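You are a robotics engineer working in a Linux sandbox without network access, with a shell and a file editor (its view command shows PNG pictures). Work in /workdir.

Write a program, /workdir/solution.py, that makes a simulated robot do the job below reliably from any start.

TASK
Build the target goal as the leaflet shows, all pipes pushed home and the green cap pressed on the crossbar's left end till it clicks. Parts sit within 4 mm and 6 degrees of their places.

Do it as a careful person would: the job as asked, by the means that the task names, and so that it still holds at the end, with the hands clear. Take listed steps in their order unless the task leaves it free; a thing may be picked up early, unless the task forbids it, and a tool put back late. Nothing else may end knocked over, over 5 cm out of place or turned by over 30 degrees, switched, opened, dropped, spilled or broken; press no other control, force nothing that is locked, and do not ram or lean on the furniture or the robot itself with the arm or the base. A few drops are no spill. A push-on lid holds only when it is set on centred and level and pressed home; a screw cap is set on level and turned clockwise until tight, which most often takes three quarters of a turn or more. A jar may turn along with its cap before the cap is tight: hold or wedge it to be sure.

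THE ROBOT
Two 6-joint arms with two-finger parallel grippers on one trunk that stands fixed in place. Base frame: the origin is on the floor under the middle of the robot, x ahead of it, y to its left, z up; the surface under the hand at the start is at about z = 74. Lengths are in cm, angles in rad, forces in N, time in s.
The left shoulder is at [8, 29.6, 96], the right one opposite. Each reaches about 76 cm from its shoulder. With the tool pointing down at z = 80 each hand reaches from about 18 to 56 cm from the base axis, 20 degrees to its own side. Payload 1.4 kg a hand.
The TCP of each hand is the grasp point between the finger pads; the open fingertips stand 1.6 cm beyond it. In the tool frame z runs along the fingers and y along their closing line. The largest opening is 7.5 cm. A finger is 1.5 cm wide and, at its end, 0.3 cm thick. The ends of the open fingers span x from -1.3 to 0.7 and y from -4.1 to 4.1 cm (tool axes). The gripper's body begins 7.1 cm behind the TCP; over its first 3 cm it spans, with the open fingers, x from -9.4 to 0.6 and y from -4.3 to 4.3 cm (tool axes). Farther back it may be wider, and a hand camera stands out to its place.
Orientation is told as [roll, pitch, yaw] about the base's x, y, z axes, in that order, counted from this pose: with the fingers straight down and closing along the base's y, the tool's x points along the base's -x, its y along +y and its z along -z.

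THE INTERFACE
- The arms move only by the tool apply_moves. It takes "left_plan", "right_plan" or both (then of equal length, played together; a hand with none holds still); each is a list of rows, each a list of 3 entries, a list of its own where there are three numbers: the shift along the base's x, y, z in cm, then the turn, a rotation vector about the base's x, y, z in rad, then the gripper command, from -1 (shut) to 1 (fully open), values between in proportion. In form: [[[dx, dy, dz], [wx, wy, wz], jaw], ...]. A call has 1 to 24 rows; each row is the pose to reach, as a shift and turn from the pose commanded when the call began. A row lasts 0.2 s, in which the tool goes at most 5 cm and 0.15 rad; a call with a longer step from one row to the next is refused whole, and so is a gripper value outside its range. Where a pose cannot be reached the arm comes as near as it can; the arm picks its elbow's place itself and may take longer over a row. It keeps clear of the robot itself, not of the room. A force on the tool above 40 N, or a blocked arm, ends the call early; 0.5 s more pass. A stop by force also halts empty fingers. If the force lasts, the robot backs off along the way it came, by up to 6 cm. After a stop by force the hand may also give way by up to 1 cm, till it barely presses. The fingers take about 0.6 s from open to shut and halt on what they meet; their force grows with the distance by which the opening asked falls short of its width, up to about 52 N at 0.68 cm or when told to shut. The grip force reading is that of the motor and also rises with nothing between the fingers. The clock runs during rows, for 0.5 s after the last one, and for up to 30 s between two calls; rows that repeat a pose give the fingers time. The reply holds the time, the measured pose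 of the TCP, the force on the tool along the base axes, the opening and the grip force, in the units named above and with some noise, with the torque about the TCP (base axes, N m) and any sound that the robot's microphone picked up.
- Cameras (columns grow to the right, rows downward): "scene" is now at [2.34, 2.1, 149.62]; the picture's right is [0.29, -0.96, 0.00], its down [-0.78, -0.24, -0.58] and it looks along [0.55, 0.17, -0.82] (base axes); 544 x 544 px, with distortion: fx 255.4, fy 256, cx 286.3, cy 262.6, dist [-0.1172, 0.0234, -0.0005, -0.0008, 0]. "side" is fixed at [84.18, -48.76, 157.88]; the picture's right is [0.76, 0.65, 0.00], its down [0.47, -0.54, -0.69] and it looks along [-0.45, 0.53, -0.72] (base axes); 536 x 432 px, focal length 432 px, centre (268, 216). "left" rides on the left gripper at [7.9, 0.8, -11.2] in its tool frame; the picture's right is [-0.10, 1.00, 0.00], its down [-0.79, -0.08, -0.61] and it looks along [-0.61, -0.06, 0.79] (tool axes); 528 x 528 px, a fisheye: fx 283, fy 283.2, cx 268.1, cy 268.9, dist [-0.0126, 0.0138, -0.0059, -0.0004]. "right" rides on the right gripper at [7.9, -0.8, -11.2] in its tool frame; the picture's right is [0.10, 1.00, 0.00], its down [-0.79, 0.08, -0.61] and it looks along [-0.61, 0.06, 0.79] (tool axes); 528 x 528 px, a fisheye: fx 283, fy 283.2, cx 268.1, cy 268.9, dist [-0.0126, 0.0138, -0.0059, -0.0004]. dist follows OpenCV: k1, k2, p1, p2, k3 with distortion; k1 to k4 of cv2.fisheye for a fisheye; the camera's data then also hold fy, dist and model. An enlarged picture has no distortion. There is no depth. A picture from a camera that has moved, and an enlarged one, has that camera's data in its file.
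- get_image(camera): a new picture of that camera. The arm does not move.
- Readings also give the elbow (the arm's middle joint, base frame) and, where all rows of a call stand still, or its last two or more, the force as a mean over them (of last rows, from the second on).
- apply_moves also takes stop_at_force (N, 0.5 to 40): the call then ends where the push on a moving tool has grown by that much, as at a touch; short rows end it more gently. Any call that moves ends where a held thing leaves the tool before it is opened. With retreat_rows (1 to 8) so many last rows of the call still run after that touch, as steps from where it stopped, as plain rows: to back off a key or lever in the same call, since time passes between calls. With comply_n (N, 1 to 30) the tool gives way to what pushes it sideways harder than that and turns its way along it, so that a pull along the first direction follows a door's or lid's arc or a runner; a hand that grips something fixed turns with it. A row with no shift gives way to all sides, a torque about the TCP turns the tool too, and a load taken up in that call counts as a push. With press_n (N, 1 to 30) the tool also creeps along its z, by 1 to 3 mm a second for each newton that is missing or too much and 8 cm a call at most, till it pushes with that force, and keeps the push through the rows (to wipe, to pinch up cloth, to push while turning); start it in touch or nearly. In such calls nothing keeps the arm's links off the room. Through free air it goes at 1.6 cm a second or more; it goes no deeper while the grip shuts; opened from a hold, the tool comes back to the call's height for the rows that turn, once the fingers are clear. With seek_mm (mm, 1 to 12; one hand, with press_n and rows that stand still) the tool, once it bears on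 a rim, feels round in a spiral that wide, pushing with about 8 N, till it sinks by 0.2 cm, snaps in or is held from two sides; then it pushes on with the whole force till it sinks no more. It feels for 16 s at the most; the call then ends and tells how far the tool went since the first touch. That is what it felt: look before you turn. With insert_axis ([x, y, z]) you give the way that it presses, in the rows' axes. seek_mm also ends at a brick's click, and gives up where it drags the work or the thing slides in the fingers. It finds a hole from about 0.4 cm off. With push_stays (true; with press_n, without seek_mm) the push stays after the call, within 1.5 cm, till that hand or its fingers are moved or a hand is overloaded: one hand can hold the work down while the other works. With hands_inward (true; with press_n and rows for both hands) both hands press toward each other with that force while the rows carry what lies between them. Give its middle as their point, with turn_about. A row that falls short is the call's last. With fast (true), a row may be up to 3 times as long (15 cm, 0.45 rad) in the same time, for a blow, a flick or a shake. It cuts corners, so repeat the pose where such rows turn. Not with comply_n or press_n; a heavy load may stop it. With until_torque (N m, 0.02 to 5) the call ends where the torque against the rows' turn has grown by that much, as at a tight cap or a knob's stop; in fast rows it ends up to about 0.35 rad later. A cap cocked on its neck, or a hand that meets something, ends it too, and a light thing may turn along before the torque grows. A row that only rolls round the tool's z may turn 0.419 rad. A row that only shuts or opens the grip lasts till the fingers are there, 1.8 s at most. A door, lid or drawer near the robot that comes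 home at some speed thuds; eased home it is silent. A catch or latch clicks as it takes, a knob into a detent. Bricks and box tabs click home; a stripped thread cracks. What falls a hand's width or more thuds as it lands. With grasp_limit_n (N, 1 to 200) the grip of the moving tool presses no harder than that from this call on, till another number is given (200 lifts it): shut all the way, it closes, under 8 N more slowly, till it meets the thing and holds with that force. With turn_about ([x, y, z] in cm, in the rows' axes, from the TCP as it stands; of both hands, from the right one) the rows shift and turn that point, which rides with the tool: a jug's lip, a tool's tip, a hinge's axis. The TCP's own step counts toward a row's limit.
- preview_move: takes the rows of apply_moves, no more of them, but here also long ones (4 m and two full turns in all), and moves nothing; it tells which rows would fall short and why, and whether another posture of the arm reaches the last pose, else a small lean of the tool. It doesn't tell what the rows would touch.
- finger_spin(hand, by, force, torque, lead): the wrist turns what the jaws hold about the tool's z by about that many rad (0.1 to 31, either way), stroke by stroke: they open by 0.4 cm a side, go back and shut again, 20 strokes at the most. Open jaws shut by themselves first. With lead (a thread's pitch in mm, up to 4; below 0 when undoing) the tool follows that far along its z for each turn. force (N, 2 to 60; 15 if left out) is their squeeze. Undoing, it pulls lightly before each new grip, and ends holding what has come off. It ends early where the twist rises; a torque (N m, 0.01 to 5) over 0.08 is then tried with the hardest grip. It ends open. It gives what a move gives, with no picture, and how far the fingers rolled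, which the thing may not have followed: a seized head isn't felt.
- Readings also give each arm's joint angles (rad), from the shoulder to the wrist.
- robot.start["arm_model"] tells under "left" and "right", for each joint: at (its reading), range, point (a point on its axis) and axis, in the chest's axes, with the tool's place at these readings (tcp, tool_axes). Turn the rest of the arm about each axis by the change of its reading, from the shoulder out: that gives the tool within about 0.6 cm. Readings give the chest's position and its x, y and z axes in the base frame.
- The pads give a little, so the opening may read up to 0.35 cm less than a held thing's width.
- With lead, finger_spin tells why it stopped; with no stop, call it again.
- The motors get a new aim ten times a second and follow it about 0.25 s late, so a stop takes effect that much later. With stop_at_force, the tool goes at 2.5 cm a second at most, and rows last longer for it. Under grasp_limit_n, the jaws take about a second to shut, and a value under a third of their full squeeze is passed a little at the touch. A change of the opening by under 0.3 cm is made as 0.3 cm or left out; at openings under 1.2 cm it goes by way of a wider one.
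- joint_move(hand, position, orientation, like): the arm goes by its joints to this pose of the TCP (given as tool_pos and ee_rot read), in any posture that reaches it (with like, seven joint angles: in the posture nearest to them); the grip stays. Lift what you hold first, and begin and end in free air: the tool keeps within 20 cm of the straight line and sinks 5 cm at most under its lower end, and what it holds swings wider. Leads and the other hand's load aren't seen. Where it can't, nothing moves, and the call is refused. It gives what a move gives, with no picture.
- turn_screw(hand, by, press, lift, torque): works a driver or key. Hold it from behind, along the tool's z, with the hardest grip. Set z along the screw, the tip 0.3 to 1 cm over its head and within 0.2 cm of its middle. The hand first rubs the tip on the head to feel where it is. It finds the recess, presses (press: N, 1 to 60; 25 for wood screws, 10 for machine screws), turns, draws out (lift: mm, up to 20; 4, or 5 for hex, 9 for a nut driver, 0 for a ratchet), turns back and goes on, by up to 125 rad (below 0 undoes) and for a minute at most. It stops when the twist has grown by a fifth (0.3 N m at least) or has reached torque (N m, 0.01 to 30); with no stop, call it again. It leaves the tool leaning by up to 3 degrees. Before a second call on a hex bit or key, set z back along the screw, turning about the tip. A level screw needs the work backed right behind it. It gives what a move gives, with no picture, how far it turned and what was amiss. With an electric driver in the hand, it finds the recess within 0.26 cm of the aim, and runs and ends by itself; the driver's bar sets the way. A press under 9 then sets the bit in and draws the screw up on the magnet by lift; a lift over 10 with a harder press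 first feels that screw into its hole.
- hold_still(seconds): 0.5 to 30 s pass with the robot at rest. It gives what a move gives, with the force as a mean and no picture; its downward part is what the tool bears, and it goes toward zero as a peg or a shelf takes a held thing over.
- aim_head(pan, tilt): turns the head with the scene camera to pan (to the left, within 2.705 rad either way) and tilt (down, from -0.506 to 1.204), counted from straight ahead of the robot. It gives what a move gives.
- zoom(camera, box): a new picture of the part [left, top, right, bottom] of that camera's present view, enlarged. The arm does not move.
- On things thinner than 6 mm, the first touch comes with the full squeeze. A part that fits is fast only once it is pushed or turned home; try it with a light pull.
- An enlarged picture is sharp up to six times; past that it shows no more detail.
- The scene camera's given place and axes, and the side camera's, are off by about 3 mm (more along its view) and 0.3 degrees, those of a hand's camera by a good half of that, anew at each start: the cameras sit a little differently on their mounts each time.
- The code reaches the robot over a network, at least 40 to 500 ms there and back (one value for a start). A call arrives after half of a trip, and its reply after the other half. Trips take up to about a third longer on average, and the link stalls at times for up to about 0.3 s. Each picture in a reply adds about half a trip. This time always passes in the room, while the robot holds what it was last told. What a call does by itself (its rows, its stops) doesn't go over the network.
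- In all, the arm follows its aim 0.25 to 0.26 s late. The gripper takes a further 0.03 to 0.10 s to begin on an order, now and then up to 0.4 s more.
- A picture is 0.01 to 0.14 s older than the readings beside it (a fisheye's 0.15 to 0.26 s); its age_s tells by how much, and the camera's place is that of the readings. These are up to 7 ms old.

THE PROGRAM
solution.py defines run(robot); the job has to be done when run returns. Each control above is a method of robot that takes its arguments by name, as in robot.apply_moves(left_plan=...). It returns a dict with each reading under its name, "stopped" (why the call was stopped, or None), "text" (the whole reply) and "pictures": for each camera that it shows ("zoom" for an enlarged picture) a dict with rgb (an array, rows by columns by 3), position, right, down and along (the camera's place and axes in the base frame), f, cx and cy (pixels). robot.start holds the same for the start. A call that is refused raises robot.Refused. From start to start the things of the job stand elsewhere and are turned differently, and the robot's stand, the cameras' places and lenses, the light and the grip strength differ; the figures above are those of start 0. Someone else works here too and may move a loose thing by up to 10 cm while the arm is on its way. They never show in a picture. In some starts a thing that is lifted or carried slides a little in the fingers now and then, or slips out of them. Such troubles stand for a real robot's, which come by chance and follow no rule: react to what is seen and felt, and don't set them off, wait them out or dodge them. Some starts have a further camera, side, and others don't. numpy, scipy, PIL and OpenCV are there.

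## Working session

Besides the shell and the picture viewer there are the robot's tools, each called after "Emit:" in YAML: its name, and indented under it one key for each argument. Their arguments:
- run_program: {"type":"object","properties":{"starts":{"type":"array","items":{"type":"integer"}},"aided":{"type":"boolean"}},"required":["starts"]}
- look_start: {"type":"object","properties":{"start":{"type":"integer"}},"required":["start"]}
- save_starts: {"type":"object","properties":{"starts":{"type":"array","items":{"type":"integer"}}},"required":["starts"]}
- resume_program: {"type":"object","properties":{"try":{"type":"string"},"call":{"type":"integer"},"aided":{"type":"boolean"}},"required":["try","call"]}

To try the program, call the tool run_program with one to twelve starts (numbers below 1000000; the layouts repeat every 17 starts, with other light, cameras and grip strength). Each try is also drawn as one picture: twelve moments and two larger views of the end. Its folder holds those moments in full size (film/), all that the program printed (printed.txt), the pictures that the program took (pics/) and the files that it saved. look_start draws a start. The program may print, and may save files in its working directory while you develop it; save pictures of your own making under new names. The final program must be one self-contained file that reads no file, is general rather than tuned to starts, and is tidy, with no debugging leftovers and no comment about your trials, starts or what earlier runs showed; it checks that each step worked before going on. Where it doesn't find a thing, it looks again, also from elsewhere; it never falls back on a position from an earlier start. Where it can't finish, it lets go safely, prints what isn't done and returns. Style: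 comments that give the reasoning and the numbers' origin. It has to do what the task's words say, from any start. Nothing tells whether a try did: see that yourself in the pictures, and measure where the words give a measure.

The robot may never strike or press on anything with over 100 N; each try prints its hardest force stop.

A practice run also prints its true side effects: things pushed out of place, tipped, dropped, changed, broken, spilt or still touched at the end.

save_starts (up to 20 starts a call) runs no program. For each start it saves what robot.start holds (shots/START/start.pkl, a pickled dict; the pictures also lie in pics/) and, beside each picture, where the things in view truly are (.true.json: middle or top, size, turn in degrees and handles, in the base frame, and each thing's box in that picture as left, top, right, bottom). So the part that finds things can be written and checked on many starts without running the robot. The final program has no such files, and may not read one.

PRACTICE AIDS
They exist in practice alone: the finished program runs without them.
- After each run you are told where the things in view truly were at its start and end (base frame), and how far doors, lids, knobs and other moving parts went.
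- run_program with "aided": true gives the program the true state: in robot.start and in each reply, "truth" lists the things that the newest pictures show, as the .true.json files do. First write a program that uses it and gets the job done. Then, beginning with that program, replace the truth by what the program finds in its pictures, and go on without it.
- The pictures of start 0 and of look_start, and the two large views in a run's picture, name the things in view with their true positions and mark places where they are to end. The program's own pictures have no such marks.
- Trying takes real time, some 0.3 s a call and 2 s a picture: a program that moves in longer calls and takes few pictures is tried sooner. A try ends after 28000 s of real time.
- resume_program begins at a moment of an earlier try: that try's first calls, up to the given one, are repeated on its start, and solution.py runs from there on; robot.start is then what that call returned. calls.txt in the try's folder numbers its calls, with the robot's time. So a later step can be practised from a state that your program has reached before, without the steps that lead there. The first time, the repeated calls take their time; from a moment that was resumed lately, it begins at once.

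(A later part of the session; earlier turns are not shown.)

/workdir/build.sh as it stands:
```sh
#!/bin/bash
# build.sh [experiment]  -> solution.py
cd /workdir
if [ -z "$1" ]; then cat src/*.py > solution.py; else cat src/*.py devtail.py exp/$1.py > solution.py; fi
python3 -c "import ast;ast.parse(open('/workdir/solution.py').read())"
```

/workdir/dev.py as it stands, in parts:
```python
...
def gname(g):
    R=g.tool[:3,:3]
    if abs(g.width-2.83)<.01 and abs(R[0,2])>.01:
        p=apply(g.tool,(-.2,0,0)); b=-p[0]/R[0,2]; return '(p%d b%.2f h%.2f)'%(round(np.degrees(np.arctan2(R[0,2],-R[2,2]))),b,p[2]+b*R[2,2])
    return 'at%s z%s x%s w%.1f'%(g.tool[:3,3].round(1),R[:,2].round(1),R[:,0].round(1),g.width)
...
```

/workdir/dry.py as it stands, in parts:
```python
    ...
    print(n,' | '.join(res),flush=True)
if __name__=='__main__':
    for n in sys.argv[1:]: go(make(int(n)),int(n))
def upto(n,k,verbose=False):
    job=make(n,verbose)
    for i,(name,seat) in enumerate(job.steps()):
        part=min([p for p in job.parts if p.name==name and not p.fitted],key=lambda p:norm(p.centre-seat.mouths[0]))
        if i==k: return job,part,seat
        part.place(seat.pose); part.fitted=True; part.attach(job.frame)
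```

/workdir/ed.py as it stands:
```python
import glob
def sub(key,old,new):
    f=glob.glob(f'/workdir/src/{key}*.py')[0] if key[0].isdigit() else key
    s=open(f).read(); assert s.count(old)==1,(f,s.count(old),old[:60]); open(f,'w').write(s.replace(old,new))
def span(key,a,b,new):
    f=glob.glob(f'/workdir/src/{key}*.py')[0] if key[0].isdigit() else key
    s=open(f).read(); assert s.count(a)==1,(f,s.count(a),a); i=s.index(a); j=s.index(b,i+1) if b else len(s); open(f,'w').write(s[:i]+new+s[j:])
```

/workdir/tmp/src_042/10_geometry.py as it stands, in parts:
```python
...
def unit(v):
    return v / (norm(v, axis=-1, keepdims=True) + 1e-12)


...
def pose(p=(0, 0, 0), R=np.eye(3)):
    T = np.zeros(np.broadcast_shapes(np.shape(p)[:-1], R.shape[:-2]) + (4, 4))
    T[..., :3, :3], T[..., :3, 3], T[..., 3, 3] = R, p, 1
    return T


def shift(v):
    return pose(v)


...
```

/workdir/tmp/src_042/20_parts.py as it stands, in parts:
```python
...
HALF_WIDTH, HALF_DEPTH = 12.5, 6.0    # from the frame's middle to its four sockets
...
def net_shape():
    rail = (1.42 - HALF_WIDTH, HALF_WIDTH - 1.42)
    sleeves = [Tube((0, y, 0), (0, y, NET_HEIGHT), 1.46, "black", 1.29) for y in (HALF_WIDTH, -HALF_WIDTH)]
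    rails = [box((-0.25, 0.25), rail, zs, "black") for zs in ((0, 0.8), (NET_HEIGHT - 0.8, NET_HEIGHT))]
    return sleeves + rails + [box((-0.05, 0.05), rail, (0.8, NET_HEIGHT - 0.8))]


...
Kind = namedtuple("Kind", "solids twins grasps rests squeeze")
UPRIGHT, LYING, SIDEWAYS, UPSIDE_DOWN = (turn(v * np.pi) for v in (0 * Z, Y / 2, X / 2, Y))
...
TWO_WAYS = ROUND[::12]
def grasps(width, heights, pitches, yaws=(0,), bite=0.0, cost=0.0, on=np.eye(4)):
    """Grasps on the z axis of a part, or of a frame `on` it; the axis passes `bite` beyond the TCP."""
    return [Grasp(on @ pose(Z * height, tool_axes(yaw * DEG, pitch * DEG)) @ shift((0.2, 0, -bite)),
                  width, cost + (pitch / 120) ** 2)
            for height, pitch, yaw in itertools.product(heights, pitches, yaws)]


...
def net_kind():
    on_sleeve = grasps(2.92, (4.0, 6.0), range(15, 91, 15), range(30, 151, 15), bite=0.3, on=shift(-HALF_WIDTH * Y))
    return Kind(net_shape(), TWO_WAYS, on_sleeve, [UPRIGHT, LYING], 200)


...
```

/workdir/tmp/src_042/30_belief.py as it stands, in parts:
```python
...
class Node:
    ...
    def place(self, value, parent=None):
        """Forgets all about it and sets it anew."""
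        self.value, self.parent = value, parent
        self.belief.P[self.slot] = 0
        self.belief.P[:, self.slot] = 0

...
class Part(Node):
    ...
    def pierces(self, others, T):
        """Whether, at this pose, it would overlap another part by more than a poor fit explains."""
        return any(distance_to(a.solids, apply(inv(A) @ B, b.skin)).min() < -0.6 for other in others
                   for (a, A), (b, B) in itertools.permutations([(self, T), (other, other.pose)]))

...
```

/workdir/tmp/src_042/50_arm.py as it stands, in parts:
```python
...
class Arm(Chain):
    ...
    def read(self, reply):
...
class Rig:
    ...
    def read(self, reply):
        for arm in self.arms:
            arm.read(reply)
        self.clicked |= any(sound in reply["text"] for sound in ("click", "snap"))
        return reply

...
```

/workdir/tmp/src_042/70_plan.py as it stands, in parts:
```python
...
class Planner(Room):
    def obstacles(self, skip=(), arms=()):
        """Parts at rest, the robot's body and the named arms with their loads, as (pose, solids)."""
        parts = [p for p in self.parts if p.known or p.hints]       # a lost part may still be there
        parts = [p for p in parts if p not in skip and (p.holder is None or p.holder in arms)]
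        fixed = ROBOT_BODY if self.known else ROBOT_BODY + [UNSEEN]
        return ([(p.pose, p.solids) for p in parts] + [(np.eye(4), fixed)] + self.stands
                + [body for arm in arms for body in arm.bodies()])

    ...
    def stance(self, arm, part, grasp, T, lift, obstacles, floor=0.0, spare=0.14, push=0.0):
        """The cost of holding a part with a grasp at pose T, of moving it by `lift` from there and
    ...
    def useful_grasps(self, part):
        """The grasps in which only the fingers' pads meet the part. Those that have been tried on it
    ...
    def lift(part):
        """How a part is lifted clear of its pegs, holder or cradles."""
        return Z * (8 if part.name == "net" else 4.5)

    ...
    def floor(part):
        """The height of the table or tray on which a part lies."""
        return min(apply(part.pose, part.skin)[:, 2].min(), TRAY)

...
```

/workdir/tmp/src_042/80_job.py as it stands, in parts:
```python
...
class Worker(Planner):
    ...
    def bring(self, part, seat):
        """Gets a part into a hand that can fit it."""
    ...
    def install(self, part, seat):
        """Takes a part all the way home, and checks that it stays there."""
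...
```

```bash
cd /workdir && grep -E "STEP|DROP|SETBACK|TRUTH|LOST|search|route|RESULT" runs/042_start96/log.txt | awk '{n=substr($2,2)+0} n>=368 && n<=535 || n>=1000 && n<=1150 || n>=1860' | grep -v "search.*False" | cut -c1-200 | head -170
```

```text
1361 #368 SETBACK the net is nowhere to be seen
1361 #368 TRUTH net False [ 49.65 -25.76  76.29] | [49.9, -25.3, 76.6] y8 t102
1361 #368 TRUTH tee True [ 31.08 -27.05  76.91] | [26.8, -28.0, 77.3] y-90 t0 [31.3, -26.6, 77.3] y11 t0
1361 #368 TRUTH green cap True [ 53.06 -28.43  75.31] |
1361 #368 TRUTH black cap True [ 40.52 -30.32  75.63] | [41.2, -29.9, 75.7] y-139 t0 [47.3, -28.0, 75.7] y-90 t0
1361 #368 RESULT net:nowhere/6
1361 #368 STEP 3 black cap
1373 #371 route black cap [ 47.04 -28.48  75.36] pick right at[-0.6  0.   2. ] z[ 0.6  0.  -0.8] x[-0.8  0.  -0.6] w2.8 1.4s
1427 #384 SETBACK something keeps the fingers from the black cap
1441 #388 route black cap [ 47.12 -28.34  75.38] pick right at[-0.7  0.   2.2] z[ 0.6  0.  -0.8] x[-0.8  0.  -0.6] w2.8 3.1s
1494 #400 SETBACK something keeps the fingers from the black cap
1508 #404 route black cap [ 47.12 -28.35  75.38] pick right at[-0.6  0.   2. ] z[ 0.6  0.  -0.8] x[-0.8  0.  -0.6] w2.8 3.2s
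1524 #406 LOST black cap [ 47.12 -28.35  75.38]
1524 #406 SETBACK the black cap is not where it was
1550 #416 search black cap True [ 46.85 -30.17  75.54] z [ 0.48 -0.88  0.  ] [0.31 0.   0.42 0.45 0.   0.   0.   0.42 0.47 0.   0.   0.   0.41] 3s
1550 #416 TRUTH tee True [ 31.13 -27.07  76.89] | [26.8, -28.0, 77.3] y-90 t0 [31.4, -26.6, 77.3] y11 t0
1550 #416 TRUTH green cap True [ 55.49 -27.17  75.51] |
1550 #416 TRUTH black cap True [ 46.85 -30.17  75.54] | [49.8, -28.0, 75.7] y-85 t0 [47.3, -29.3, 75.7] y-138 t0
1550 #416 TRUTH black cap True [ 44.98 -31.39  75.68] | [49.8, -28.0, 75.7] y-85 t0 [47.3, -29.3, 75.7] y-138 t0
1557 #416 LOST black cap [ 46.85 -30.17  75.54]
1557 #416 SETBACK no way to bring the black cap to its place
1581 #426 search black cap True [ 52.1  -21.99  76.49] z [-0. -0.  1.] [0.   0.32 0.   0.   0.31 0.39 0.37 0.39 0.   0.   0.   0.   0.35] 3s
1581 #426 TRUTH tee True [ 31.14 -27.07  76.89] | [26.8, -28.0, 77.3] y-90 t0 [31.4, -26.6, 77.3] y11 t0
1581 #426 TRUTH green cap True [ 55.46 -27.16  75.56] |
1581 #426 TRUTH black cap True [ 52.1  -21.99  76.49] | [47.3, -29.3, 75.7] y-138 t0 [49.8, -28.0, 75.7] y-85 t0
1581 #426 TRUTH black cap True [ 44.88 -31.34  75.88] | [47.3, -29.3, 75.7] y-138 t0 [49.8, -28.0, 75.7] y-85 t0
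1585 #426 route black cap [ 52.1  -21.99  76.49] pick right at[-0.7  0.   1.6] z[ 0.7  0.  -0.7] x[-0.7  0.  -0.7] w2.8 3.2s
1597 #429 LOST black cap [ 52.1  -21.99  76.49]
1597 #429 SETBACK the black cap is not where it was
1620 #440 search black cap True [ 48.98 -29.36  75.6 ] z [-0.45  0.89 -0.  ] [0.   0.39 0.47 0.39 0.   0.   0.   0.   0.   0.   0.   0.   0.6 ] 3s
1620 #440 TRUTH tee True [ 31.14 -27.08  76.88] | [26.8, -28.0, 77.3] y-90 t0 [31.4, -26.6, 77.3] y11 t0
1620 #440 TRUTH green cap True [ 55.44 -27.16  75.58] |
1620 #440 TRUTH black cap True [ 48.98 -29.36  75.6 ] | [47.3, -29.3, 75.7] y-138 t0 [49.8, -28.0, 75.7] y-85 t0
1620 #440 TRUTH black cap True [ 44.82 -31.31  75.99] | [47.3, -29.3, 75.7] y-138 t0 [49.8, -28.0, 75.7] y-85 t0
1623 #440 route black cap [ 48.98 -29.36  75.6 ] pick right at[0.5 0.  1.8] z[-0.9  0.  -0.5] x[-0.5  0.   0.9] w2.8 3.4s
1685 #455 SETBACK something keeps the fingers from the black cap
1709 #462 route black cap [ 46.51 -29.06  75.97] pick right at[0.8 0.  1.5] z[-1.  0. -0.] x[-0.  0.  1.] w2.8 3.3s
1777 #480 route black cap [ 45.69 -29.8   81.4 ] put   2.6s
1787 #481 DROP black cap [ 43.38 -27.35  83.67] 6 22
1793 #483 SETBACK dropped on purpose
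1794 #484 LOST black cap [ 43.38 -27.33  83.67]
1820 #500 search black cap True [ 51.14 -33.09  75.04] z [-0. -0. -1.] [0.56 0.54 0.47 0.5  0.62 0.43 0.62 0.46 0.46 0.   0.41 0.42 0.   0.   0.   0.65] 2s
1820 #500 TRUTH tee True [ 31.18 -27.14  76.86] | [26.9, -28.0, 77.3] y-90 t0 [31.4, -26.6, 77.3] y11 t0
1820 #500 TRUTH green cap True [ 54.92 -27.55  75.56] |
1820 #500 TRUTH black cap True [ 45.33 -27.72  73.91] | [51.2, -32.3, 75.7] y-139 t0 [52.9, -30.0, 75.7] y-82 t0
1820 #500 TRUTH black cap True [ 51.14 -33.09  75.04] | [51.2, -32.3, 75.7] y-139 t0 [52.9, -30.0, 75.7] y-82 t0
1824 #500 route black cap [ 45.33 -27.72  73.91] pick right at[-0.8  0.   1. ] z[ 1.  0. -0.] x[-0.  0. -1.] w2.8 3.5s
1836 #503 LOST black cap [ 45.33 -27.72  73.91]
1836 #503 SETBACK the black cap is not where it was
1860 #515 search black cap True [ 65.83 -20.45  77.34] z [-0.14  0.99 -0.  ] [0.   0.   0.48 0.   0.   0.   0.4  0.   0.4  0.   0.   0.   0.45] 3s
1860 #515 TRUTH tee True [ 31.19 -27.14  76.86] | [26.9, -28.0, 77.3] y-90 t0 [31.4, -26.6, 77.3] y11 t0
1860 #515 TRUTH green cap True [ 54.93 -27.58  75.54] |
1860 #515 TRUTH black cap True [ 65.83 -20.45  77.34] | [51.2, -32.3, 75.7] y-139 t0 [52.9, -30.0, 75.7] y-82 t0
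1860 #515 TRUTH black cap True [ 51.21 -33.14  74.93] | [51.2, -32.3, 75.7] y-139 t0 [52.9, -30.0, 75.7] y-82 t0
1863 #515 route black cap [ 65.83 -20.45  77.34] pick right at[0.4 0.  1.9] z[-0.7  0.  -0.7] x[-0.7  0.   0.7] w2.8 2.9s
1884 #523 SETBACK the black cap is the other way round
1897 #526 route black cap [ 68.67 -22.88  75.59] pick right at[-0.8  0.   1. ] z[ 1.  0. -0.] x[-0.  0. -1.] w2.8 3.1s
1897 #526 route black cap [ 68.67 -22.88  75.59] pick right at[-0.8  0.   1. ] z[ 1.  0. -0.] x[-0.  0. -1.] w2.8 5.9s
1928 #534 SETBACK the black cap is the other way round
1928 #534 RESULT black cap:FAIL/10
1928 #534 STEP 4 black cap
3057 #1000 TRUTH tee True [ 34.16 -29.12  76.95] | [30.1, -30.3, 77.3] y-85 t0 [34.5, -28.6, 77.3] y16 t0
3057 #1000 TRUTH green cap False [ 57.05 -28.85  75.17] |
3057 #1000 route blue target [ 54.09 -37.59  80.09] pick right at[-0.2  0.   8.9] z[ 0.5  0.  -0.9] x[-0.9  0.  -0.5] w5.4 0.5s
3077 #1012 route blue target [ 54.18 -37.49  84.4 ] fit   0.3s
3082 #1013 DROP blue target [ 53.07 -14.14  91.45] 11 18
3084 #1015 SETBACK dropped on purpose
3085 #1016 LOST blue target [ 53.04 -14.06  91.45]
3091 #1021 LOST gone [ 69.7  -22.88  75.36]
3104 #1026 search blue target True [ 49.5  -13.09  76.87] z [-0.96 -0.27  0.01] [0.42 0.44 0.   0.37 0.   0.4  0.   0.   0.   0.   0.   0.   0.   0.   0.   0.43] 3s
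3105 #1026 TRUTH blue target True [ 49.5  -13.09  76.87] | [48.9, -12.4, 77.7] y114 t97
3105 #1026 TRUTH tee True [ 34.16 -29.13  76.94] | [30.1, -30.3, 77.3] y-85 t0 [34.5, -28.6, 77.3] y16 t0
3105 #1026 TRUTH green cap False [ 57.04 -28.85  75.17] |
3106 #1026 route blue target [ 49.5  -13.09  76.87] pick left at[0.8 0.8 9.7] z[-0.7 -0.5 -0.5] x[-0.7  0.5  0.5] w5.4 0.6s
3123 #1030 LOST blue target [ 48.75 -12.86  78.15]
3123 #1030 SETBACK the blue target is not where it was
3137 #1038 TRUTH blue target False [ 48.75 -12.86  78.15] | [48.9, -12.4, 77.7] y114 t97
3137 #1038 TRUTH tee True [ 34.16 -29.12  76.94] | [30.1, -30.3, 77.3] y-85 t0 [34.5, -28.6, 77.3] y16 t0
3137 #1038 TRUTH green cap False [ 57.05 -28.86  75.17] |
3165 #1046 search blue target True [ 48.65 -13.11  77.5 ] z [-0.9  -0.42  0.03] [0.55 0.28 0.   0.   0.   0.   0.48 0.48 0.   0.   0.   0.55] 3s
3168 #1046 LOST blue target [ 48.65 -13.11  77.5 ]
3168 #1046 SETBACK no way to bring the blue target to its place
3190 #1054 search blue target True [ 48.51 -12.33  79.86] z [-0.93 -0.14  0.33] [0.45 0.46 0.   0.   0.4  0.   0.39 0.   0.   0.   0.   0.   0.   0.   0.   0.38] 3s
3191 #1054 TRUTH blue target True [ 48.51 -12.33  79.86] | [48.9, -12.4, 77.7] y114 t97
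3191 #1054 TRUTH tee True [ 34.16 -29.12  76.95] | [30.1, -30.3, 77.3] y-85 t0 [34.5, -28.6, 77.3] y16 t0
3191 #1054 TRUTH green cap False [ 57.05 -28.86  75.17] |
3193 #1054 route blue target [ 48.51 -12.33  79.86] pick right at[-0.  -0.1 10.2] z[-0.  -0.8 -0.6] x[-0.  -0.6  0.8] w0.8 1.2s
3193 #1054 route blue target [ 48.51 -12.33  79.86] pick right at[-0.  -0.1 10.2] z[-0.  -0.8 -0.6] x[-0.  -0.6  0.8] w0.8 1.8s
3211 #1058 LOST blue target [ 48.51 -12.33  79.86]
3211 #1058 SETBACK the blue target is not where it was
3224 #1066 TRUTH blue target False [ 48.51 -12.33  79.86] | [48.9, -12.4, 77.7] y114 t97
3224 #1066 TRUTH tee True [ 34.16 -29.12  76.94] | [30.1, -30.3, 77.3] y-85 t0 [34.5, -28.6, 77.3] y16 t0
3224 #1066 TRUTH green cap False [ 57.05 -28.86  75.17] |
3239 #1070 search blue target True [ 48.76 -13.24  77.45] z [-0.91 -0.41  0.02] [0.56 0.38 0.   0.   0.54 0.   0.   0.4  0.   0.   0.   0.48] 3s
3241 #1070 route blue target [ 48.76 -13.24  77.45] pick right at[0.8 0.8 9.7] z[-0.7 -0.5 -0.5] x[-0.7  0.5  0.5] w5.4 0.6s
3241 #1070 route blue target [ 48.76 -13.24  77.45] pick right at[0.8 0.8 9.7] z[-0.7 -0.5 -0.5] x[-0.7  0.5  0.5] w5.4 1.1s
3259 #1074 LOST blue target [ 48.77 -13.27  77.46]
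3259 #1074 SETBACK the blue target is not where it was
3278 #1082 search blue target True [ 49.27 -13.23  76.67] z [-0.94 -0.32 -0.13] [0.   0.   0.   0.   0.   0.   0.   0.   0.65 0.   0.   0.   0.   0.   0.   0.66] 3s
3279 #1082 TRUTH blue target True [ 49.27 -13.23  76.67] | [48.9, -12.4, 77.7] y114 t96
3279 #1082 TRUTH tee True [ 34.16 -29.12  76.94] | [30.1, -30.3, 77.3] y-85 t0 [34.5, -28.6, 77.3] y16 t0
3279 #1082 TRUTH green cap False [ 57.06 -28.86  75.17] |
3281 #1082 LOST blue target [ 49.27 -13.23  76.67]
3281 #1082 SETBACK no way to bring the blue target to its place
3297 #1088 TRUTH blue target False [ 49.27 -13.23  76.67] | [48.9, -12.4, 77.7] y114 t96
3297 #1088 TRUTH tee True [ 34.17 -29.12  76.94] | [30.1, -30.3, 77.3] y-85 t0 [34.5, -28.6, 77.3] y16 t0
3297 #1088 TRUTH green cap False [ 57.06 -28.87  75.17] |
3346 #1098 search blue target True [46.44  2.36 74.51] z [ 0.43  0.87 -0.25] [0.   0.   0.   0.   0.62 0.   0.   0.   0.   0.   0.   0.59] 2s
3348 #1098 LOST blue target [46.44  2.36 74.51]
3348 #1098 SETBACK no way to bring the blue target to its place
3372 #1107 TRUTH blue target False [46.44  2.36 74.51] | [48.9, -12.4, 77.7] y114 t96
3372 #1107 TRUTH tee True [ 34.17 -29.12  76.95] | [30.1, -30.3, 77.3] y-85 t0 [34.5, -28.6, 77.3] y16 t0
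3372 #1107 TRUTH green cap False [ 57.07 -28.87  75.17] |
3406 #1116 search green cap True [ 41.34 -12.38  75.56] z [1. 0. 0.] [0.47 0.   0.   0.   0.43 0.   0.   0.   0.   0.   0.   0.24] 1s
5223 #1866 TRUTH green cap False [ 41.03 -11.44  75.16] |
5239 #1873 search green cap True [46.95 -3.11 76.06] z [-0.21 -0.98  0.  ] [0.42 0.42 0.28 0.   0.   0.   0.   0.46 0.29 0.   0.   0.38] 1s
5246 #1873 LOST green cap [46.95 -3.11 76.06]
5246 #1873 SETBACK no way to bring the green cap to its place
5261 #1880 TRUTH green cap False [46.95 -3.11 76.06] |
5277 #1887 search green cap True [41.26 -9.39 75.6 ] z [-0.51 -0.86  0.  ] [0.29 0.41 0.3  0.   0.36 0.   0.   0.   0.41 0.   0.33] 1s
5284 #1887 LOST green cap [41.26 -9.39 75.6 ]
5284 #1887 SETBACK no way to bring the green cap to its place
5299 #1894 TRUTH green cap False [41.26 -9.39 75.6 ] |
5353 #1919 search green cap True [39.3  -7.23 75.26] z [-0.19 -0.98 -0.  ] [0.46 0.34 0.37 0.39 0.32 0.23 0.   0.32 0.   0.   0.47] 1s
5360 #1919 LOST green cap [39.3  -7.23 75.26]
5360 #1919 SETBACK no way to bring the green cap to its place
5375 #1926 TRUTH green cap False [39.3  -7.23 75.26] |
5423 #1945 search green cap True [48.04 -0.04 75.05] z [ 0. -0.  1.] [0.   0.   0.   0.49 0.43 0.49 0.46 0.   0.24 0.   0.46] 1s
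5428 #1945 route green cap [48.04 -0.04 75.05] pick right at[-0.4  0.   1.9] z[ 0.3  0.  -1. ] x[-1.   0.  -0.3] w2.8 5.1s
5436 #1947 LOST green cap [48.04 -0.04 75.05]
5436 #1947 SETBACK the green cap is not where it was
5450 #1954 TRUTH green cap False [48.04 -0.04 75.05] |
5459 #1958 search green cap True [46.12 -7.21 76.16] z [0.99 0.16 0.01] [0.   0.43 0.   0.41 0.   0.31 0.   0.   0.17 0.   0.38] 1s
5466 #1958 LOST green cap [46.12 -7.21 76.16]
5466 #1958 SETBACK no way to bring the green cap to its place
5481 #1965 TRUTH green cap False [46.12 -7.21 76.16] |
5597 #2019 SETBACK the green cap is nowhere to be seen
5597 #2019 TRUTH green cap False [46.12 -7.21 76.16] |
5597 #2019 RESULT green cap:nowhere/6
```

```bash
cd /workdir && grep -E "STEP|DROP|SETBACK|TRUTH|LOST|search|route|RESULT" runs/042_start98/log.txt | awk '{n=substr($2,2)+0} n>=190 && n<=290 || n>=430 && n<=600 || n>=955 && n<=1110' | grep -v "search.*False" | cut -c1-200 | head -150
```

```text
 522 #193 route net [ 39.28 -43.76  85.71] fit   0.4s
 526 #194 DROP net [ 39.99 -44.26  93.94] 8 29
 529 #196 SETBACK dropped on purpose
 530 #197 LOST net [ 39.96 -44.35  93.94]
 554 #207 search net True [ 39.33 -51.11  76.03] z [-0.06 -0.98 -0.2 ] [0.76 0.74 0.33 0.35 0.3  0.11 0.   0.74 0.27 0.   0.   0.   0.   0.   0.   0.78] 10s
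 554 #207 TRUTH net True [ 39.33 -51.11  76.03] | [39.5, -50.7, 76.4] y-3 t101
 556 #207 LOST net [ 39.33 -51.11  76.03]
 556 #207 SETBACK no way to bring the net to its place
 571 #214 TRUTH net False [ 39.33 -51.11  76.03] | [39.5, -50.7, 76.4] y-3 t101
 585 #218 search net True [ 39.27 -50.89  75.96] z [0.06 0.98 0.17] [0.   0.   0.64 0.   0.   0.   0.   0.65 0.62 0.   0.   0.65] 6s
 587 #218 LOST net [ 39.27 -50.89  75.96]
 587 #218 SETBACK no way to bring the net to its place
 614 #227 search net True [ 39.3  -51.07  76.1 ] z [-0.06 -0.98 -0.2 ] [0.74 0.36 0.77 0.   0.   0.27 0.35 0.   0.   0.   0.   0.   0.   0.   0.   0.77] 9s
 614 #227 TRUTH net True [ 39.3  -51.07  76.1 ] | [39.5, -50.7, 76.4] y-3 t101
 616 #227 LOST net [ 39.3  -51.07  76.1 ]
 616 #227 SETBACK no way to bring the net to its place
 630 #234 TRUTH net False [ 39.3  -51.07  76.1 ] | [39.5, -50.7, 76.4] y-3 t101
 653 #238 search net True [ 39.26 -50.97  76.12] z [-0.05 -0.98 -0.17] [0.31 0.59 0.   0.32 0.   0.72 0.   0.   0.24 0.   0.   0.74] 7s
 654 #238 LOST net [ 39.26 -50.97  76.12]
 654 #238 SETBACK no way to bring the net to its place
 687 #247 search net True [ 39.31 -51.1   76.09] z [0.06 0.98 0.19] [0.25 0.   0.34 0.   0.23 0.75 0.   0.36 0.11 0.   0.   0.   0.   0.   0.   0.75] 10s
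 687 #247 TRUTH net True [ 39.31 -51.1   76.09] | [39.5, -50.7, 76.4] y-3 t101
 689 #247 LOST net [ 39.31 -51.1   76.09]
 689 #247 SETBACK no way to bring the net to its place
 702 #254 TRUTH net False [ 39.31 -51.1   76.09] | [39.5, -50.7, 76.4] y-3 t101
 742 #261 search net True [ 39.33 -51.03  76.16] z [0.05 0.98 0.19] [0.43 0.31 0.67 0.   0.   0.   0.   0.   0.   0.   0.   0.68] 6s
 744 #261 LOST net [ 39.33 -51.03  76.16]
 744 #261 SETBACK no way to bring the net to its place
 782 #269 TRUTH net False [ 39.33 -51.03  76.16] | [39.5, -50.7, 76.4] y-3 t101
 841 #276 search net True [ 39.33 -51.03  76.16] z [0.06 0.98 0.19] [0.65 0.3  0.66 0.   0.   0.   0.   0.   0.   0.   0.   0.66] 5s
 843 #276 LOST net [ 39.33 -51.03  76.16]
 843 #276 SETBACK no way to bring the net to its place
 861 #283 TRUTH net False [ 39.33 -51.03  76.16] | [39.5, -50.7, 76.4] y-3 t101
 878 #287 search net True [ 36.91 -51.12  76.  ] z [-0.06 -0.98 -0.18] [0.5  0.   0.   0.21 0.   0.31 0.   0.29 0.   0.   0.   0.5 ] 6s
 880 #287 LOST net [ 36.91 -51.12  76.  ]
 880 #287 SETBACK no way to bring the net to its place
1419 #434 route black cap [ 45.25 -33.33  79.74] fit   0.8s
1428 #435 DROP black cap [ 44.89 -21.58  94.21] 8 15
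1433 #437 SETBACK dropped on purpose
1434 #438 LOST black cap [ 44.9  -21.6   94.21]
1451 #449 search black cap True [ 54.7  -21.07  75.86] z [ 0.88 -0.47 -0.  ] [0.72 0.69 0.74 0.74 0.74 0.7  0.7  0.64 0.68 0.   0.   0.   0.   0.29 0.28 0.76] 2s
1451 #449 TRUTH black cap True [ 54.7  -21.07  75.86] | [49.0, 6.3, 89.2] y-40 t1 [55.4, -21.0, 75.4] y98 t90
1454 #449 route black cap [ 54.7  -21.07  75.86] pick right at[-0.8  0.   1. ] z[ 1.  0. -0.] x[-0.  0. -1.] w2.8 2.7s
1462 #452 LOST black cap [ 54.7  -21.07  75.86]
1462 #452 SETBACK the black cap is not where it was
1474 #460 TRUTH black cap False [ 54.7  -21.07  75.86] | [49.0, 6.3, 89.2] y-40 t1 [55.4, -21.0, 75.4] y98 t90
1483 #464 search black cap True [ 55.24 -21.73  75.66] z [-0.99 -0.13 -0.01] [0.62 0.63 0.37 0.52 0.37 0.55 0.   0.   0.   0.   0.   0.65] 1s
1486 #464 route black cap [ 55.24 -21.73  75.66] pick right at[0.5 0.  1.8] z[-0.9  0.  -0.5] x[-0.5  0.   0.9] w2.8 3.1s
1540 #481 SETBACK something keeps the fingers from the black cap
1553 #484 route black cap [ 54.81 -21.55  75.14] pick right at[0.5 0.  1.8] z[-0.9  0.  -0.5] x[-0.5  0.   0.9] w2.8 3.0s
1612 #501 SETBACK something keeps the fingers from the black cap
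1626 #504 route black cap [ 53.87 -21.69  74.98] pick right at[0.5 0.  1.8] z[-0.9  0.  -0.5] x[-0.5  0.   0.9] w2.8 3.1s
1691 #521 SETBACK something keeps the fingers from the black cap
1711 #525 route black cap [ 53.57 -21.78  75.02] pick right at[0.7 0.  1.6] z[-1.   0.  -0.3] x[-0.3  0.   1. ] w2.8 3.3s
1775 #542 SETBACK something keeps the fingers from the black cap
1779 #543 route black cap [ 55.05 -21.41  75.15] pick right at[0.7 0.  1.6] z[-1.   0.  -0.3] x[-0.3  0.   1. ] w2.8 2.9s
1842 #560 SETBACK something keeps the fingers from the black cap
1856 #563 route black cap [ 54.85 -21.53  75.23] pick right at[0.7 0.  1.6] z[-1.   0.  -0.3] x[-0.3  0.   1. ] w2.8 3.1s
1902 #580 SETBACK something keeps the fingers from the black cap
1906 #581 route black cap [ 54.95 -20.63  75.18] pick right at[0.4 0.  1.9] z[-0.7  0.  -0.7] x[-0.7  0.   0.7] w2.8 2.9s
1944 #600 route black cap [ 54.83 -21.78  79.9 ] fit   2.5s
2799 #958 route long pipe [31.67 21.77 81.05] fit   0.3s
2806 #959 DROP long pipe [52.37 14.52 90.49] 12 31
2808 #961 SETBACK dropped on purpose
2809 #962 LOST long pipe [52.38 14.52 90.5 ]
2826 #971 search long pipe True [ 39.71 -50.64  76.2 ] z [ 1.   -0.07  0.04] [0.43 0.39 0.   0.45 0.   0.48 0.45 0.   0.   0.   0.   0.   0.   0.   0.   0.41] 3s
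2826 #971 TRUTH long pipe True [ 39.71 -50.64  76.2 ] | [51.4, 7.8, 75.8] y43 t95 [37.3, 8.8, 85.4] y-109 t180
2826 #971 route long pipe [ 39.71 -50.64  76.2 ] pick right at[-0.1  0.  12.1] z[-0.9  0.  -0.5] x[-0.5  0.   0.9] w2.1 0.4s
2847 #984 SETBACK something keeps the fingers from the long pipe
2849 #985 route long pipe [ 40.63 -51.84  76.24] pick right at[-0.1  0.   8.7] z[-0.9  0.  -0.5] x[-0.5  0.   0.9] w2.1 0.4s
2865 #997 SETBACK something keeps the fingers from the long pipe
2868 #999 route long pipe [ 40.65 -52.89  76.23] pick right at[-0.1  0.  15.4] z[-0.9  0.  -0.5] x[-0.5  0.   0.9] w2.1 0.4s
2885 #1011 SETBACK something keeps the fingers from the long pipe
2887 #1012 route long pipe [ 40.58 -52.59  76.39] pick right at[-0.1  0.   8.7] z[-0.9  0.  -0.5] x[-0.5  0.   0.9] w2.1 0.4s
2903 #1024 SETBACK something keeps the fingers from the long pipe
2905 #1025 route long pipe [ 40.61 -52.99  76.42] pick right at[-0.1  0.   8.6] z[-0.7  0.  -0.7] x[-0.7  0.   0.7] w2.1 0.4s
2924 #1037 SETBACK something keeps the fingers from the long pipe
2925 #1038 route long pipe [ 41.05 -52.87  76.72] pick right at[-0.1  0.  15.4] z[-0.9  0.  -0.5] x[-0.5  0.   0.9] w2.1 0.4s
2948 #1051 SETBACK something keeps the fingers from the long pipe
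2951 #1053 LOST long pipe [ 44.46 -52.45  75.81]
2966 #1059 search long pipe True [ 49.54 -52.58  76.93] z [-1.    0.04 -0.  ] [0.38 0.38 0.52 0.58 0.33 0.35 0.   0.   0.   0.   0.   0.   0.   0.   0.   0.59] 3s
2966 #1059 TRUTH long pipe True [ 49.54 -52.58  76.93] | [51.4, 7.8, 75.8] y43 t95 [37.3, 8.8, 85.4] y-109 t180
2967 #1059 route long pipe [ 49.54 -52.58  76.93] pick right at[-0.1  0.  15.4] z[-0.7  0.  -0.7] x[-0.7  0.   0.7] w2.1 0.5s
2988 #1072 SETBACK something keeps the fingers from the long pipe
2990 #1073 route long pipe [ 50.33 -53.05  76.19] pick right at[-0.1  0.  15.4] z[-0.7  0.  -0.7] x[-0.7  0.   0.7] w2.1 0.4s
3009 #1086 LOST long pipe [ 50.53 -53.64  76.03]
3009 #1086 SETBACK the fingers missed the long pipe
3027 #1095 search long pipe True [ 49.01 -54.43  76.7 ] z [ 1.   -0.01  0.  ] [0.5  0.   0.   0.45 0.   0.   0.   0.56 0.58 0.   0.   0.   0.   0.   0.   0.59] 3s
3027 #1095 TRUTH long pipe True [ 49.01 -54.43  76.7 ] | [51.4, 7.8, 75.8] y43 t95 [37.3, 8.8, 85.4] y-109 t180
3027 #1095 route long pipe [ 49.01 -54.43  76.7 ] pick right at[-0.1  0.   8.6] z[-0.7  0.  -0.7] x[-0.7  0.   0.7] w2.1 0.4s
3050 #1109 LOST long pipe [ 49.45 -55.88  75.75]
3050 #1109 SETBACK the fingers missed the long pipe
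3050 #1109 RESULT long pipe:FAIL/10
3050 #1109 STEP 10 pad
```

```bash
cd /workdir && ./build.sh f1 && cat > tmp/t6.py <<'EOF'
import sys; sys.argv=sys.argv[:1]
exec(open('dry.py').read().replace("__name__=='__main__'","False"))
def lay(n,c,z):
    job,part,seat=upto(n,2,True)
    z=unit(np.array(z,float)); y=unit(np.cross(z,Z)); R=np.c_[np.cross(y,z),y,z]
    part.place(pose(c,R)@shift(-part.middle)); part.hints=[part.pose]; part.taken_from=[part.centre]; part.was_lost=True; job.setbacks=1
    return job,part,seat
for n,c,z in ((13,(39.33,-51.11,76.03),(-.06,-.98,-.2)),(11,(49.46,-25.59,76.64),(.14,-.98,.16))):
    job,part,seat=lay(n,c,z)
    ob=job.obstacles(skip=[part]); gs=job.useful_grasps(part)
    print(n,len(gs),len(part.kind.grasps),'floor',job.floor(part))
    for arm in job.arms:
        for g in gs:
            a=job.stance(arm,part,g,part.pose,job.lift(part),ob,job.floor(part),0.025)[0]
            a2=job.stance(arm,part,g,part.pose,job.lift(part),[],job.floor(part),0.025)[0]
            b=job.stance(arm,part,g,seat.pose,seat.lift,ob,spare=.05,push=seat.force)[0]
            if np.isfinite([a,a2]).any(): print(arm.name,gname(g),'pick %.1f free %.1f fit %.1f'%(a,a2,b))
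    try: job.install(part,seat)
    except Setback as e: print(e)
    print(job.out)
EOF
time python3 - < tmp/t6.py; grep -h "RESULT net" runs/041*/log.txt runs/03*/log.txt; grep -h -A12 "DROP net" runs/041*/log.txt | grep -E "DROP" ; grep -h "TRUTH net" runs/041*/log.txt | cut -c1-150
```

```text
13 78 108 floor 73.8009744775245
no way to bring the net to its place
[]
11 78 108 floor 74.56048824323767
right at[ -0.2 -12.8   4.1] z[ 0.5  0.5 -0.7] x[-0.5 -0.5 -0.7] w2.9 pick inf free 46.7 fit 0.7
right at[ -0.3 -12.8   4. ] z[ 0.6  0.6 -0.5] x[-0.4 -0.4 -0.9] w2.9 pick inf free 10.8 fit 0.9
right at[ -0.2 -12.8   4. ] z[ 0.4  0.7 -0.5] x[-0.3 -0.4 -0.9] w2.9 pick inf free 25.3 fit 1.1
right at[ -0.1 -12.8   4. ] z[ 0.2  0.8 -0.5] x[-0.1 -0.5 -0.9] w2.9 pick inf free 46.3 fit 1.1
right at[ -0.2 -12.7   3.9] z[ 0.7  0.7 -0.3] x[-0.2 -0.2 -1. ] w2.9 pick inf free 2.3 fit inf
right at[ -0.2 -12.8   3.9] z[ 0.5  0.8 -0.3] x[-0.1 -0.2 -1. ] w2.9 pick inf free 12.9 fit inf
right at[ -0.2 -12.7   3.8] z[ 0.7  0.7 -0. ] x[-0. -0. -1.] w2.9 pick inf free 7.2 fit inf
right at[ -0.2 -12.8   6.1] z[ 0.5  0.5 -0.7] x[-0.5 -0.5 -0.7] w2.9 pick inf free 39.3 fit 0.7
right at[ -0.2 -12.8   6.1] z[ 0.4  0.6 -0.7] x[-0.4 -0.6 -0.7] w2.9 pick inf free 49.3 fit 0.8
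right at[ -0.3 -12.8   6. ] z[ 0.6  0.6 -0.5] x[-0.4 -0.4 -0.9] w2.9 pick inf free 7.4 fit 0.9
right at[ -0.2 -12.8   6. ] z[ 0.4  0.7 -0.5] x[-0.3 -0.4 -0.9] w2.9 pick inf free 19.9 fit 1.0
right at[ -0.1 -12.8   6. ] z[ 0.2  0.8 -0.5] x[-0.1 -0.5 -0.9] w2.9 pick inf free 37.3 fit 1.1
right at[ -0.2 -12.7   5.9] z[ 0.7  0.7 -0.3] x[-0.2 -0.2 -1. ] w2.9 pick inf free 1.9 fit inf
right at[ -0.2 -12.8   5.9] z[ 0.5  0.8 -0.3] x[-0.1 -0.2 -1. ] w2.9 pick inf free 8.6 fit inf
right at[ -0.2 -12.7   5.8] z[ 0.7  0.7 -0. ] x[-0. -0. -1.] w2.9 pick inf free 4.3 fit inf
no way to bring the net to its place
[]
1055 #275 RESULT net:ok/3
1150 #323 RESULT net:ok/2
 734 #202 DROP net [ 44.17 -46.61  88.38] 5 28
 828 #239 DROP net [ 43.46 -41.96  90.2 ] 5 29
 771 #212 TRUTH net True [ 43.19 -40.8   76.85] | [42.9, -40.4, 76.8] y-178 t96
 818 #216 TRUTH net True [ 43.18 -40.79  76.86] | [42.9, -40.4, 76.8] y-178 t96
 904 #220 TRUTH net True [ 43.15 -40.75  76.93] | [42.9, -40.4, 76.8] y-178 t96
 887 #252 TRUTH net True [ 43.67 -49.98  76.03] | [43.9, -49.6, 76.5] y-1 t105
 962 #259 TRUTH net True [ 43.64 -49.93  76.09] | [43.9, -49.6, 76.5] y-1 t105
real	0m4.824s
user	0m4.642s
sys	0m0.078s
```

```bash
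cd /workdir && cat > tmp/t7.py <<'EOF'
import sys; sys.argv=sys.argv[:1]
exec(open('dry.py').read().replace("__name__=='__main__'","False"))
def lay(n,c,z):
    job,part,seat=upto(n,2,False)
    z=unit(np.array(z,float)); y=unit(np.cross(z,Z)); R=np.c_[np.cross(y,z),y,z]
    part.place(pose(c,R)@shift(-part.middle)); part.hints=[part.pose]; part.taken_from=[part.centre]; part.was_lost=True; job.setbacks=1
    return job,part,seat
rng=np.random.default_rng(0)
cases=[(13,(39.33,-51.11,76.03),(-.06,-.98,-.2)),(11,(49.46,-25.59,76.64),(.14,-.98,.16))]
while len(cases)<16:
    a=rng.normal(0,.6)+np.pi/2*rng.choice([1,-1])
    c=(int(rng.integers(17)),(rng.uniform(32,55),rng.uniform(-58,-18),76.1),(np.cos(a),np.sin(a),0))
    job,part,seat=lay(*c)
    if not part.pierces([p for p in job.known if p is not part],part.pose): cases.append(c)
for n,c,z in cases:
    job,part,seat=lay(n,c,z)
    try: job.bring(part,seat)
    except Setback as e: job.out.append('!! %s'%e)
    print(n,np.round(c),np.round(z,1),*job.out,flush=True)
EOF
(python3 - < tmp/t7.py > tmp/o1.txt &) ; sleep 3; python3 - <<'EOF'
from ed import *
sub('20',"""    return Kind(net_shape(), TWO_WAYS, on_sleeve, [UPRIGHT, LYING], 200)""","""    from_flat = grasps(2.92, [4.0], range(45, 136, 15), (18, 32, 148, 162), bite=1.2, cost=4, on=sleeve)
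    return Kind(net_shape(), TWO_WAYS, on_sleeve + from_flat, [UPRIGHT, LYING], 200)""")
sub('20',"""    on_sleeve = grasps(2.92, (4.0, 6.0), range(15, 91, 15), range(30, 151, 15), bite=0.3, on=shift(-HALF_WIDTH * Y))""","""    sleeve = shift(-HALF_WIDTH * Y)
    on_sleeve = grasps(2.92, (4.0, 6.0), range(15, 91, 15), range(30, 151, 15), bite=0.3, on=sleeve)""")
EOF
./build.sh f1; time python3 - < tmp/t7.py; cat tmp/o1.txt
```

```text
13 [ 39. -51.  76.] [-0.1 -1.  -0.2] pickR pass fit
11 [ 49. -26.  77.] [ 0.1 -1.   0.2] !! no way to bring the net to its place
4 [ 33. -57.  76.] [ 0.1 -1.   0. ] pickR pass fit
15 [ 51. -58.  76.] [-0.4 -0.9  0. ] pickR pass fit
0 [ 49. -51.  76.] [-1.  -0.2  0. ] !! no way to bring the net to its place
9 [ 39. -41.  76.] [0.3 0.9 0. ] pickR pass fit
2 [ 47. -32.  76.] [0.1 1.  0. ] !! no way to bring the net to its place
11 [ 48. -42.  76.] [-0.3 -1.   0. ] !! no way to bring the net to its place
12 [ 44. -46.  76.] [-0.1 -1.   0. ] pickR pass fit
15 [ 53. -44.  76.] [-0.4 -0.9  0. ] !! no way to bring the net to its place
14 [ 50. -48.  76.] [-0.9  0.5  0. ] !! no way to bring the net to its place
0 [ 40. -52.  76.] [0. 1. 0.] !! no way to bring the net to its place
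13 [ 37. -56.  76.] [ 0.3 -1.   0. ] pickR pass fit
12 [ 46. -57.  76.] [-0.4 -0.9  0. ] pickR pass fit
0 [ 49. -37.  76.] [0.3 0.9 0. ] pickR pass fit
1 [ 51. -55.  76.] [-0.4  0.9  0. ] !! no way to bring the net to its place
13 [ 39. -51.  76.] [-0.1 -1.  -0.2] !! no way to bring the net to its place
11 [ 49. -26.  77.] [ 0.1 -1.   0.2] !! no way to bring the net to its place
4 [ 33. -57.  76.] [ 0.1 -1.   0. ] !! no way to bring the net to its place
15 [ 51. -58.  76.] [-0.4 -0.9  0. ] !! no way to bring the net to its place
0 [ 49. -51.  76.] [-1.  -0.2  0. ] !! no way to bring the net to its place
9 [ 39. -41.  76.] [0.3 0.9 0. ] !! no way to bring the net to its place
2 [ 47. -32.  76.] [0.1 1.  0. ] !! no way to bring the net to its place
11 [ 48. -42.  76.] [-0.3 -1.   0. ] !! no way to bring the net to its place
12 [ 44. -46.  76.] [-0.1 -1.   0. ] !! no way to bring the net to its place
15 [ 53. -44.  76.] [-0.4 -0.9  0. ] !! no way to bring the net to its place
14 [ 50. -48.  76.] [-0.9  0.5  0. ] !! no way to bring the net to its place
0 [ 40. -52.  76.] [0. 1. 0.] !! no way to bring the net to its place
13 [ 37. -56.  76.] [ 0.3 -1.   0. ] !! no way to bring the net to its place
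12 [ 46. -57.  76.] [-0.4 -0.9  0. ] !! no way to bring the net to its place
0 [ 49. -37.  76.] [0.3 0.9 0. ] !! no way to bring the net to its place
1 [ 51. -55.  76.] [-0.4  0.9  0. ] !! no way to bring the net to its place
real	0m34.184s
user	0m33.733s
sys	0m0.295s
```

```bash
cd /workdir && sed -i '/^for n,c,z in cases:/,$d' tmp/t7.py && cp tmp/t7.py tmp/t8.py && cat >> tmp/t7.py <<'EOF'
for n,c,z in cases:
    job,part,seat=lay(n,c,z); job.setbacks=int(os.environ.get('SB',1))
    try: job.bring(part,seat)
    except Setback as e: job.out.append('!! %s'%e)
    print(n,np.round(c),np.round(z,1),*job.out,flush=True)
EOF
cat >> tmp/t8.py <<'EOF'
sleeve=shift(-HALF_WIDTH*Y)
for k in (1,4,6,7,9,10,11,15):
    n,c,z=cases[k]; job,part,seat=lay(n,c,z); ob=job.obstacles(skip=[part]); out=[]; fr=[]
    for yaw,bite in ((8,1.45),(18,1.2),(32,1.2),(32,.8),(45,.6)):
      for pitch in range(30,151,15):
        for y in (yaw,180-yaw):
            g,=grasps(2.92,[4.0],[pitch],[y],bite=bite,on=sleeve)
            part.kind=part.kind._replace(grasps=[g])
            if not job.useful_grasps(part):
                if k==1: print('useless',y,bite,pitch,end='; ')
                continue
            a=job.stance(job.right,part,g,part.pose,job.lift(part),ob,job.floor(part),0.025)[0]
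            a2=job.stance(job.right,part,g,part.pose,job.lift(part),[],job.floor(part),0.025)[0]
            if np.isfinite(a): out.append('%d/%d/%.1f:%.0f'%(y,pitch,bite,a))
            if np.isfinite(a2): fr.append('%d/%d'%(y,pitch))
    print('\n',n,np.round(c),np.round(z,1),*out,'FREE',*fr,flush=True)
EOF
time python3 - < tmp/t8.py
```

```text
useless 8 1.45 30; useless 172 1.45 30; useless 8 1.45 45; useless 172 1.45 45; useless 8 1.45 60; useless 172 1.45 60; useless 8 1.45 75; useless 172 1.45 75; useless 8 1.45 90; useless 172 1.45 90; useless 8 1.45 105; useless 172 1.45 105; useless 8 1.45 120; useless 172 1.45 120; useless 8 1.45 135; useless 172 1.45 135; useless 8 1.45 150; useless 172 1.45 150; useless 18 1.2 30; useless 162 1.2 30; useless 18 1.2 45; useless 162 1.2 45; useless 18 1.2 60; useless 162 1.2 60; useless 18 1.2 75; useless 162 1.2 75; useless 18 1.2 90; useless 162 1.2 90; useless 18 1.2 105; useless 162 1.2 105; useless 18 1.2 120; useless 162 1.2 120; useless 18 1.2 135; useless 162 1.2 135; useless 18 1.2 150; useless 162 1.2 150; useless 32 1.2 30; useless 148 1.2 30; useless 32 0.8 30; useless 148 0.8 30; useless 32 0.8 135; useless 148 0.8 135; 
 11 [ 49. -26.  77.] [ 0.1 -1.   0.2] FREE 32/45 32/60 32/75 32/90 32/105 32/120 32/45 32/60 32/75 32/90 32/105 32/120 45/45 45/60 45/75 45/120

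 0 [ 49. -51.  76.] [-1.  -0.2  0. ] FREE

 2 [ 47. -32.  76.] [0.1 1.  0. ] FREE 148/60 148/75 148/90 148/105 148/120 148/60 148/75 148/90 148/105 148/120 135/60 135/75 135/120

 11 [ 48. -42.  76.] [-0.3 -1.   0. ] FREE 32/60 32/75 32/90 32/105 32/120 32/60 32/75 32/90 32/105 32/120 45/60 45/75 45/90 45/120

 15 [ 53. -44.  76.] [-0.4 -0.9  0. ] FREE 32/60 32/75 32/90 32/105 32/60 32/75 32/90 32/105 45/60 45/75 45/90 45/105

 14 [ 50. -48.  76.] [-0.9  0.5  0. ] FREE

 0 [ 40. -52.  76.] [0. 1. 0.] FREE

 1 [ 51. -55.  76.] [-0.4  0.9  0. ] FREE
real	0m6.147s
user	0m5.884s
sys	0m0.256s
```

```bash
cd /workdir && python3 - <<'EOF'
from ed import *
sub('20',"""    from_flat = grasps(2.92, [4.0], range(45, 136, 15), (18, 32, 148, 162), bite=1.2, cost=4, on=sleeve)
""","""    # The more squarely a hand comes at the mesh, the shallower its hold has to be.
    from_flat = [grasp for yaw, bite in ((32, 0.8), (20, 1.2))
                 for grasp in grasps(2.92, [4.0], range(45, 136, 15), (yaw, 180 - yaw), bite, 5 * bite, sleeve)]
""")
EOF
./build.sh f1; (SB=2 python3 - < tmp/t7.py > tmp/o1.txt &  ONLY="(2,)" V=1 python3 - 0 1 2 3 4 5 6 7 8 9 10 11 12 13 14 15 16 < dry.py; wait); cat tmp/o1.txt
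```

```text
0 2n:pickRat[  0.1 -12.7   6.2] z[-0.1  0.2 -1. ] x[ 0.5 -0.8 -0.3] w2.9 passat[  0.2 -12.8   4.1] z[-0.5  0.5 -0.7] x[ 0.5 -0.5 -0.7] w2.9 fit 18/87
1 2n:pickRat[ -0.2 -12.7   6.2] z[ 0.4  0.4 -0.9] x[-0.6 -0.6 -0.5] w2.9 fit 19/86
2 2n:pickRat[  0.1 -12.7   4.2] z[-0.1  0.2 -1. ] x[ 0.5 -0.8 -0.3] w2.9 fit 19/87
3 2n:pickRat[ -0.2 -12.7   6.2] z[ 0.4  0.4 -0.9] x[-0.6 -0.6 -0.5] w2.9 fit 18/89
4 2n:pickRat[ -0.2 -12.7   6.2] z[ 0.4  0.4 -0.9] x[-0.6 -0.6 -0.5] w2.9 fit 19/89
5 2n:pickRat[ -0.1 -12.8   4.2] z[ 0.1  0.2 -1. ] x[-0.2 -0.9 -0.3] w2.9 fit 19/84
6 2n:pickRat[  0.1 -12.7   6.2] z[-0.1  0.2 -1. ] x[ 0.5 -0.8 -0.3] w2.9 passat[  0.2 -12.8   4.1] z[-0.5  0.5 -0.7] x[ 0.5 -0.5 -0.7] w2.9 fit 19/85
7 2n:pickRat[ -0.3 -12.8   6. ] z[ 0.6  0.6 -0.5] x[-0.4 -0.4 -0.9] w2.9 fit 19/84
8 2n:pickRat[ -0.2 -12.7   6.2] z[ 0.4  0.4 -0.9] x[-0.6 -0.6 -0.5] w2.9 fit 19/89
9 2n:pickRat[ -0.2 -12.8   6.1] z[ 0.5  0.5 -0.7] x[-0.5 -0.5 -0.7] w2.9 fit 19/84
10 2n:pickRat[ -0.2 -12.7   6.2] z[ 0.4  0.4 -0.9] x[-0.6 -0.6 -0.5] w2.9 fit 19/88
11 2n:pickRat[  0.1 -12.7   6.2] z[-0.1  0.2 -1. ] x[ 0.5 -0.8 -0.3] w2.9 passat[  0.2 -12.7   6.2] z[-0.4  0.4 -0.9] x[ 0.6 -0.6 -0.5] w2.9 fit 19/83
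12 2n:pickRat[  0.1 -12.7   6.2] z[-0.1  0.2 -1. ] x[ 0.5 -0.8 -0.3] w2.9 passat[  0.3 -12.8   4. ] z[-0.6  0.6 -0.5] x[ 0.4 -0.4 -0.9] w2.9 fit 19/81
13 2n:pickRat[ -0.1 -12.7   6.2] z[ 0.1  0.2 -1. ] x[-0.5 -0.8 -0.3] w2.9 fit 19/85
14 2n:pickRat[ -0.2 -12.7   6.2] z[ 0.4  0.4 -0.9] x[-0.6 -0.6 -0.5] w2.9 fit 19/85
15 2n:pickRat[ -0.1 -12.8   4.2] z[ 0.1  0.2 -1. ] x[-0.2 -0.9 -0.3] w2.9 fit 19/88
16 2n:pickRat[ -0.2 -12.8   4.1] z[ 0.5  0.5 -0.7] x[-0.5 -0.5 -0.7] w2.9 fit 19/84
13 [ 39. -51.  76.] [-0.1 -1.  -0.2] pickR pass fit
11 [ 49. -26.  77.] [ 0.1 -1.   0.2] !! no way to bring the net to its place
4 [ 33. -57.  76.] [ 0.1 -1.   0. ] pickR pass fit
15 [ 51. -58.  76.] [-0.4 -0.9  0. ] pickR pass fit
0 [ 49. -51.  76.] [-1.  -0.2  0. ] !! no way to bring the net to its place
9 [ 39. -41.  76.] [0.3 0.9 0. ] pickR pass fit
2 [ 47. -32.  76.] [0.1 1.  0. ] !! no way to bring the net to its place
11 [ 48. -42.  76.] [-0.3 -1.   0. ] pickR fit
12 [ 44. -46.  76.] [-0.1 -1.   0. ] pickR pass fit
15 [ 53. -44.  76.] [-0.4 -0.9  0. ] TIGHT TIGHT pickR fit
14 [ 50. -48.  76.] [-0.9  0.5  0. ] !! no way to bring the net to its place
0 [ 40. -52.  76.] [0. 1. 0.] !! no way to bring the net to its place
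13 [ 37. -56.  76.] [ 0.3 -1.   0. ] pickR pass fit
12 [ 46. -57.  76.] [-0.4 -0.9  0. ] pickR pass fit
0 [ 49. -37.  76.] [0.3 0.9 0. ] pickR pass fit
1 [ 51. -55.  76.] [-0.4  0.9  0. ] !! no way to bring the net to its place
```

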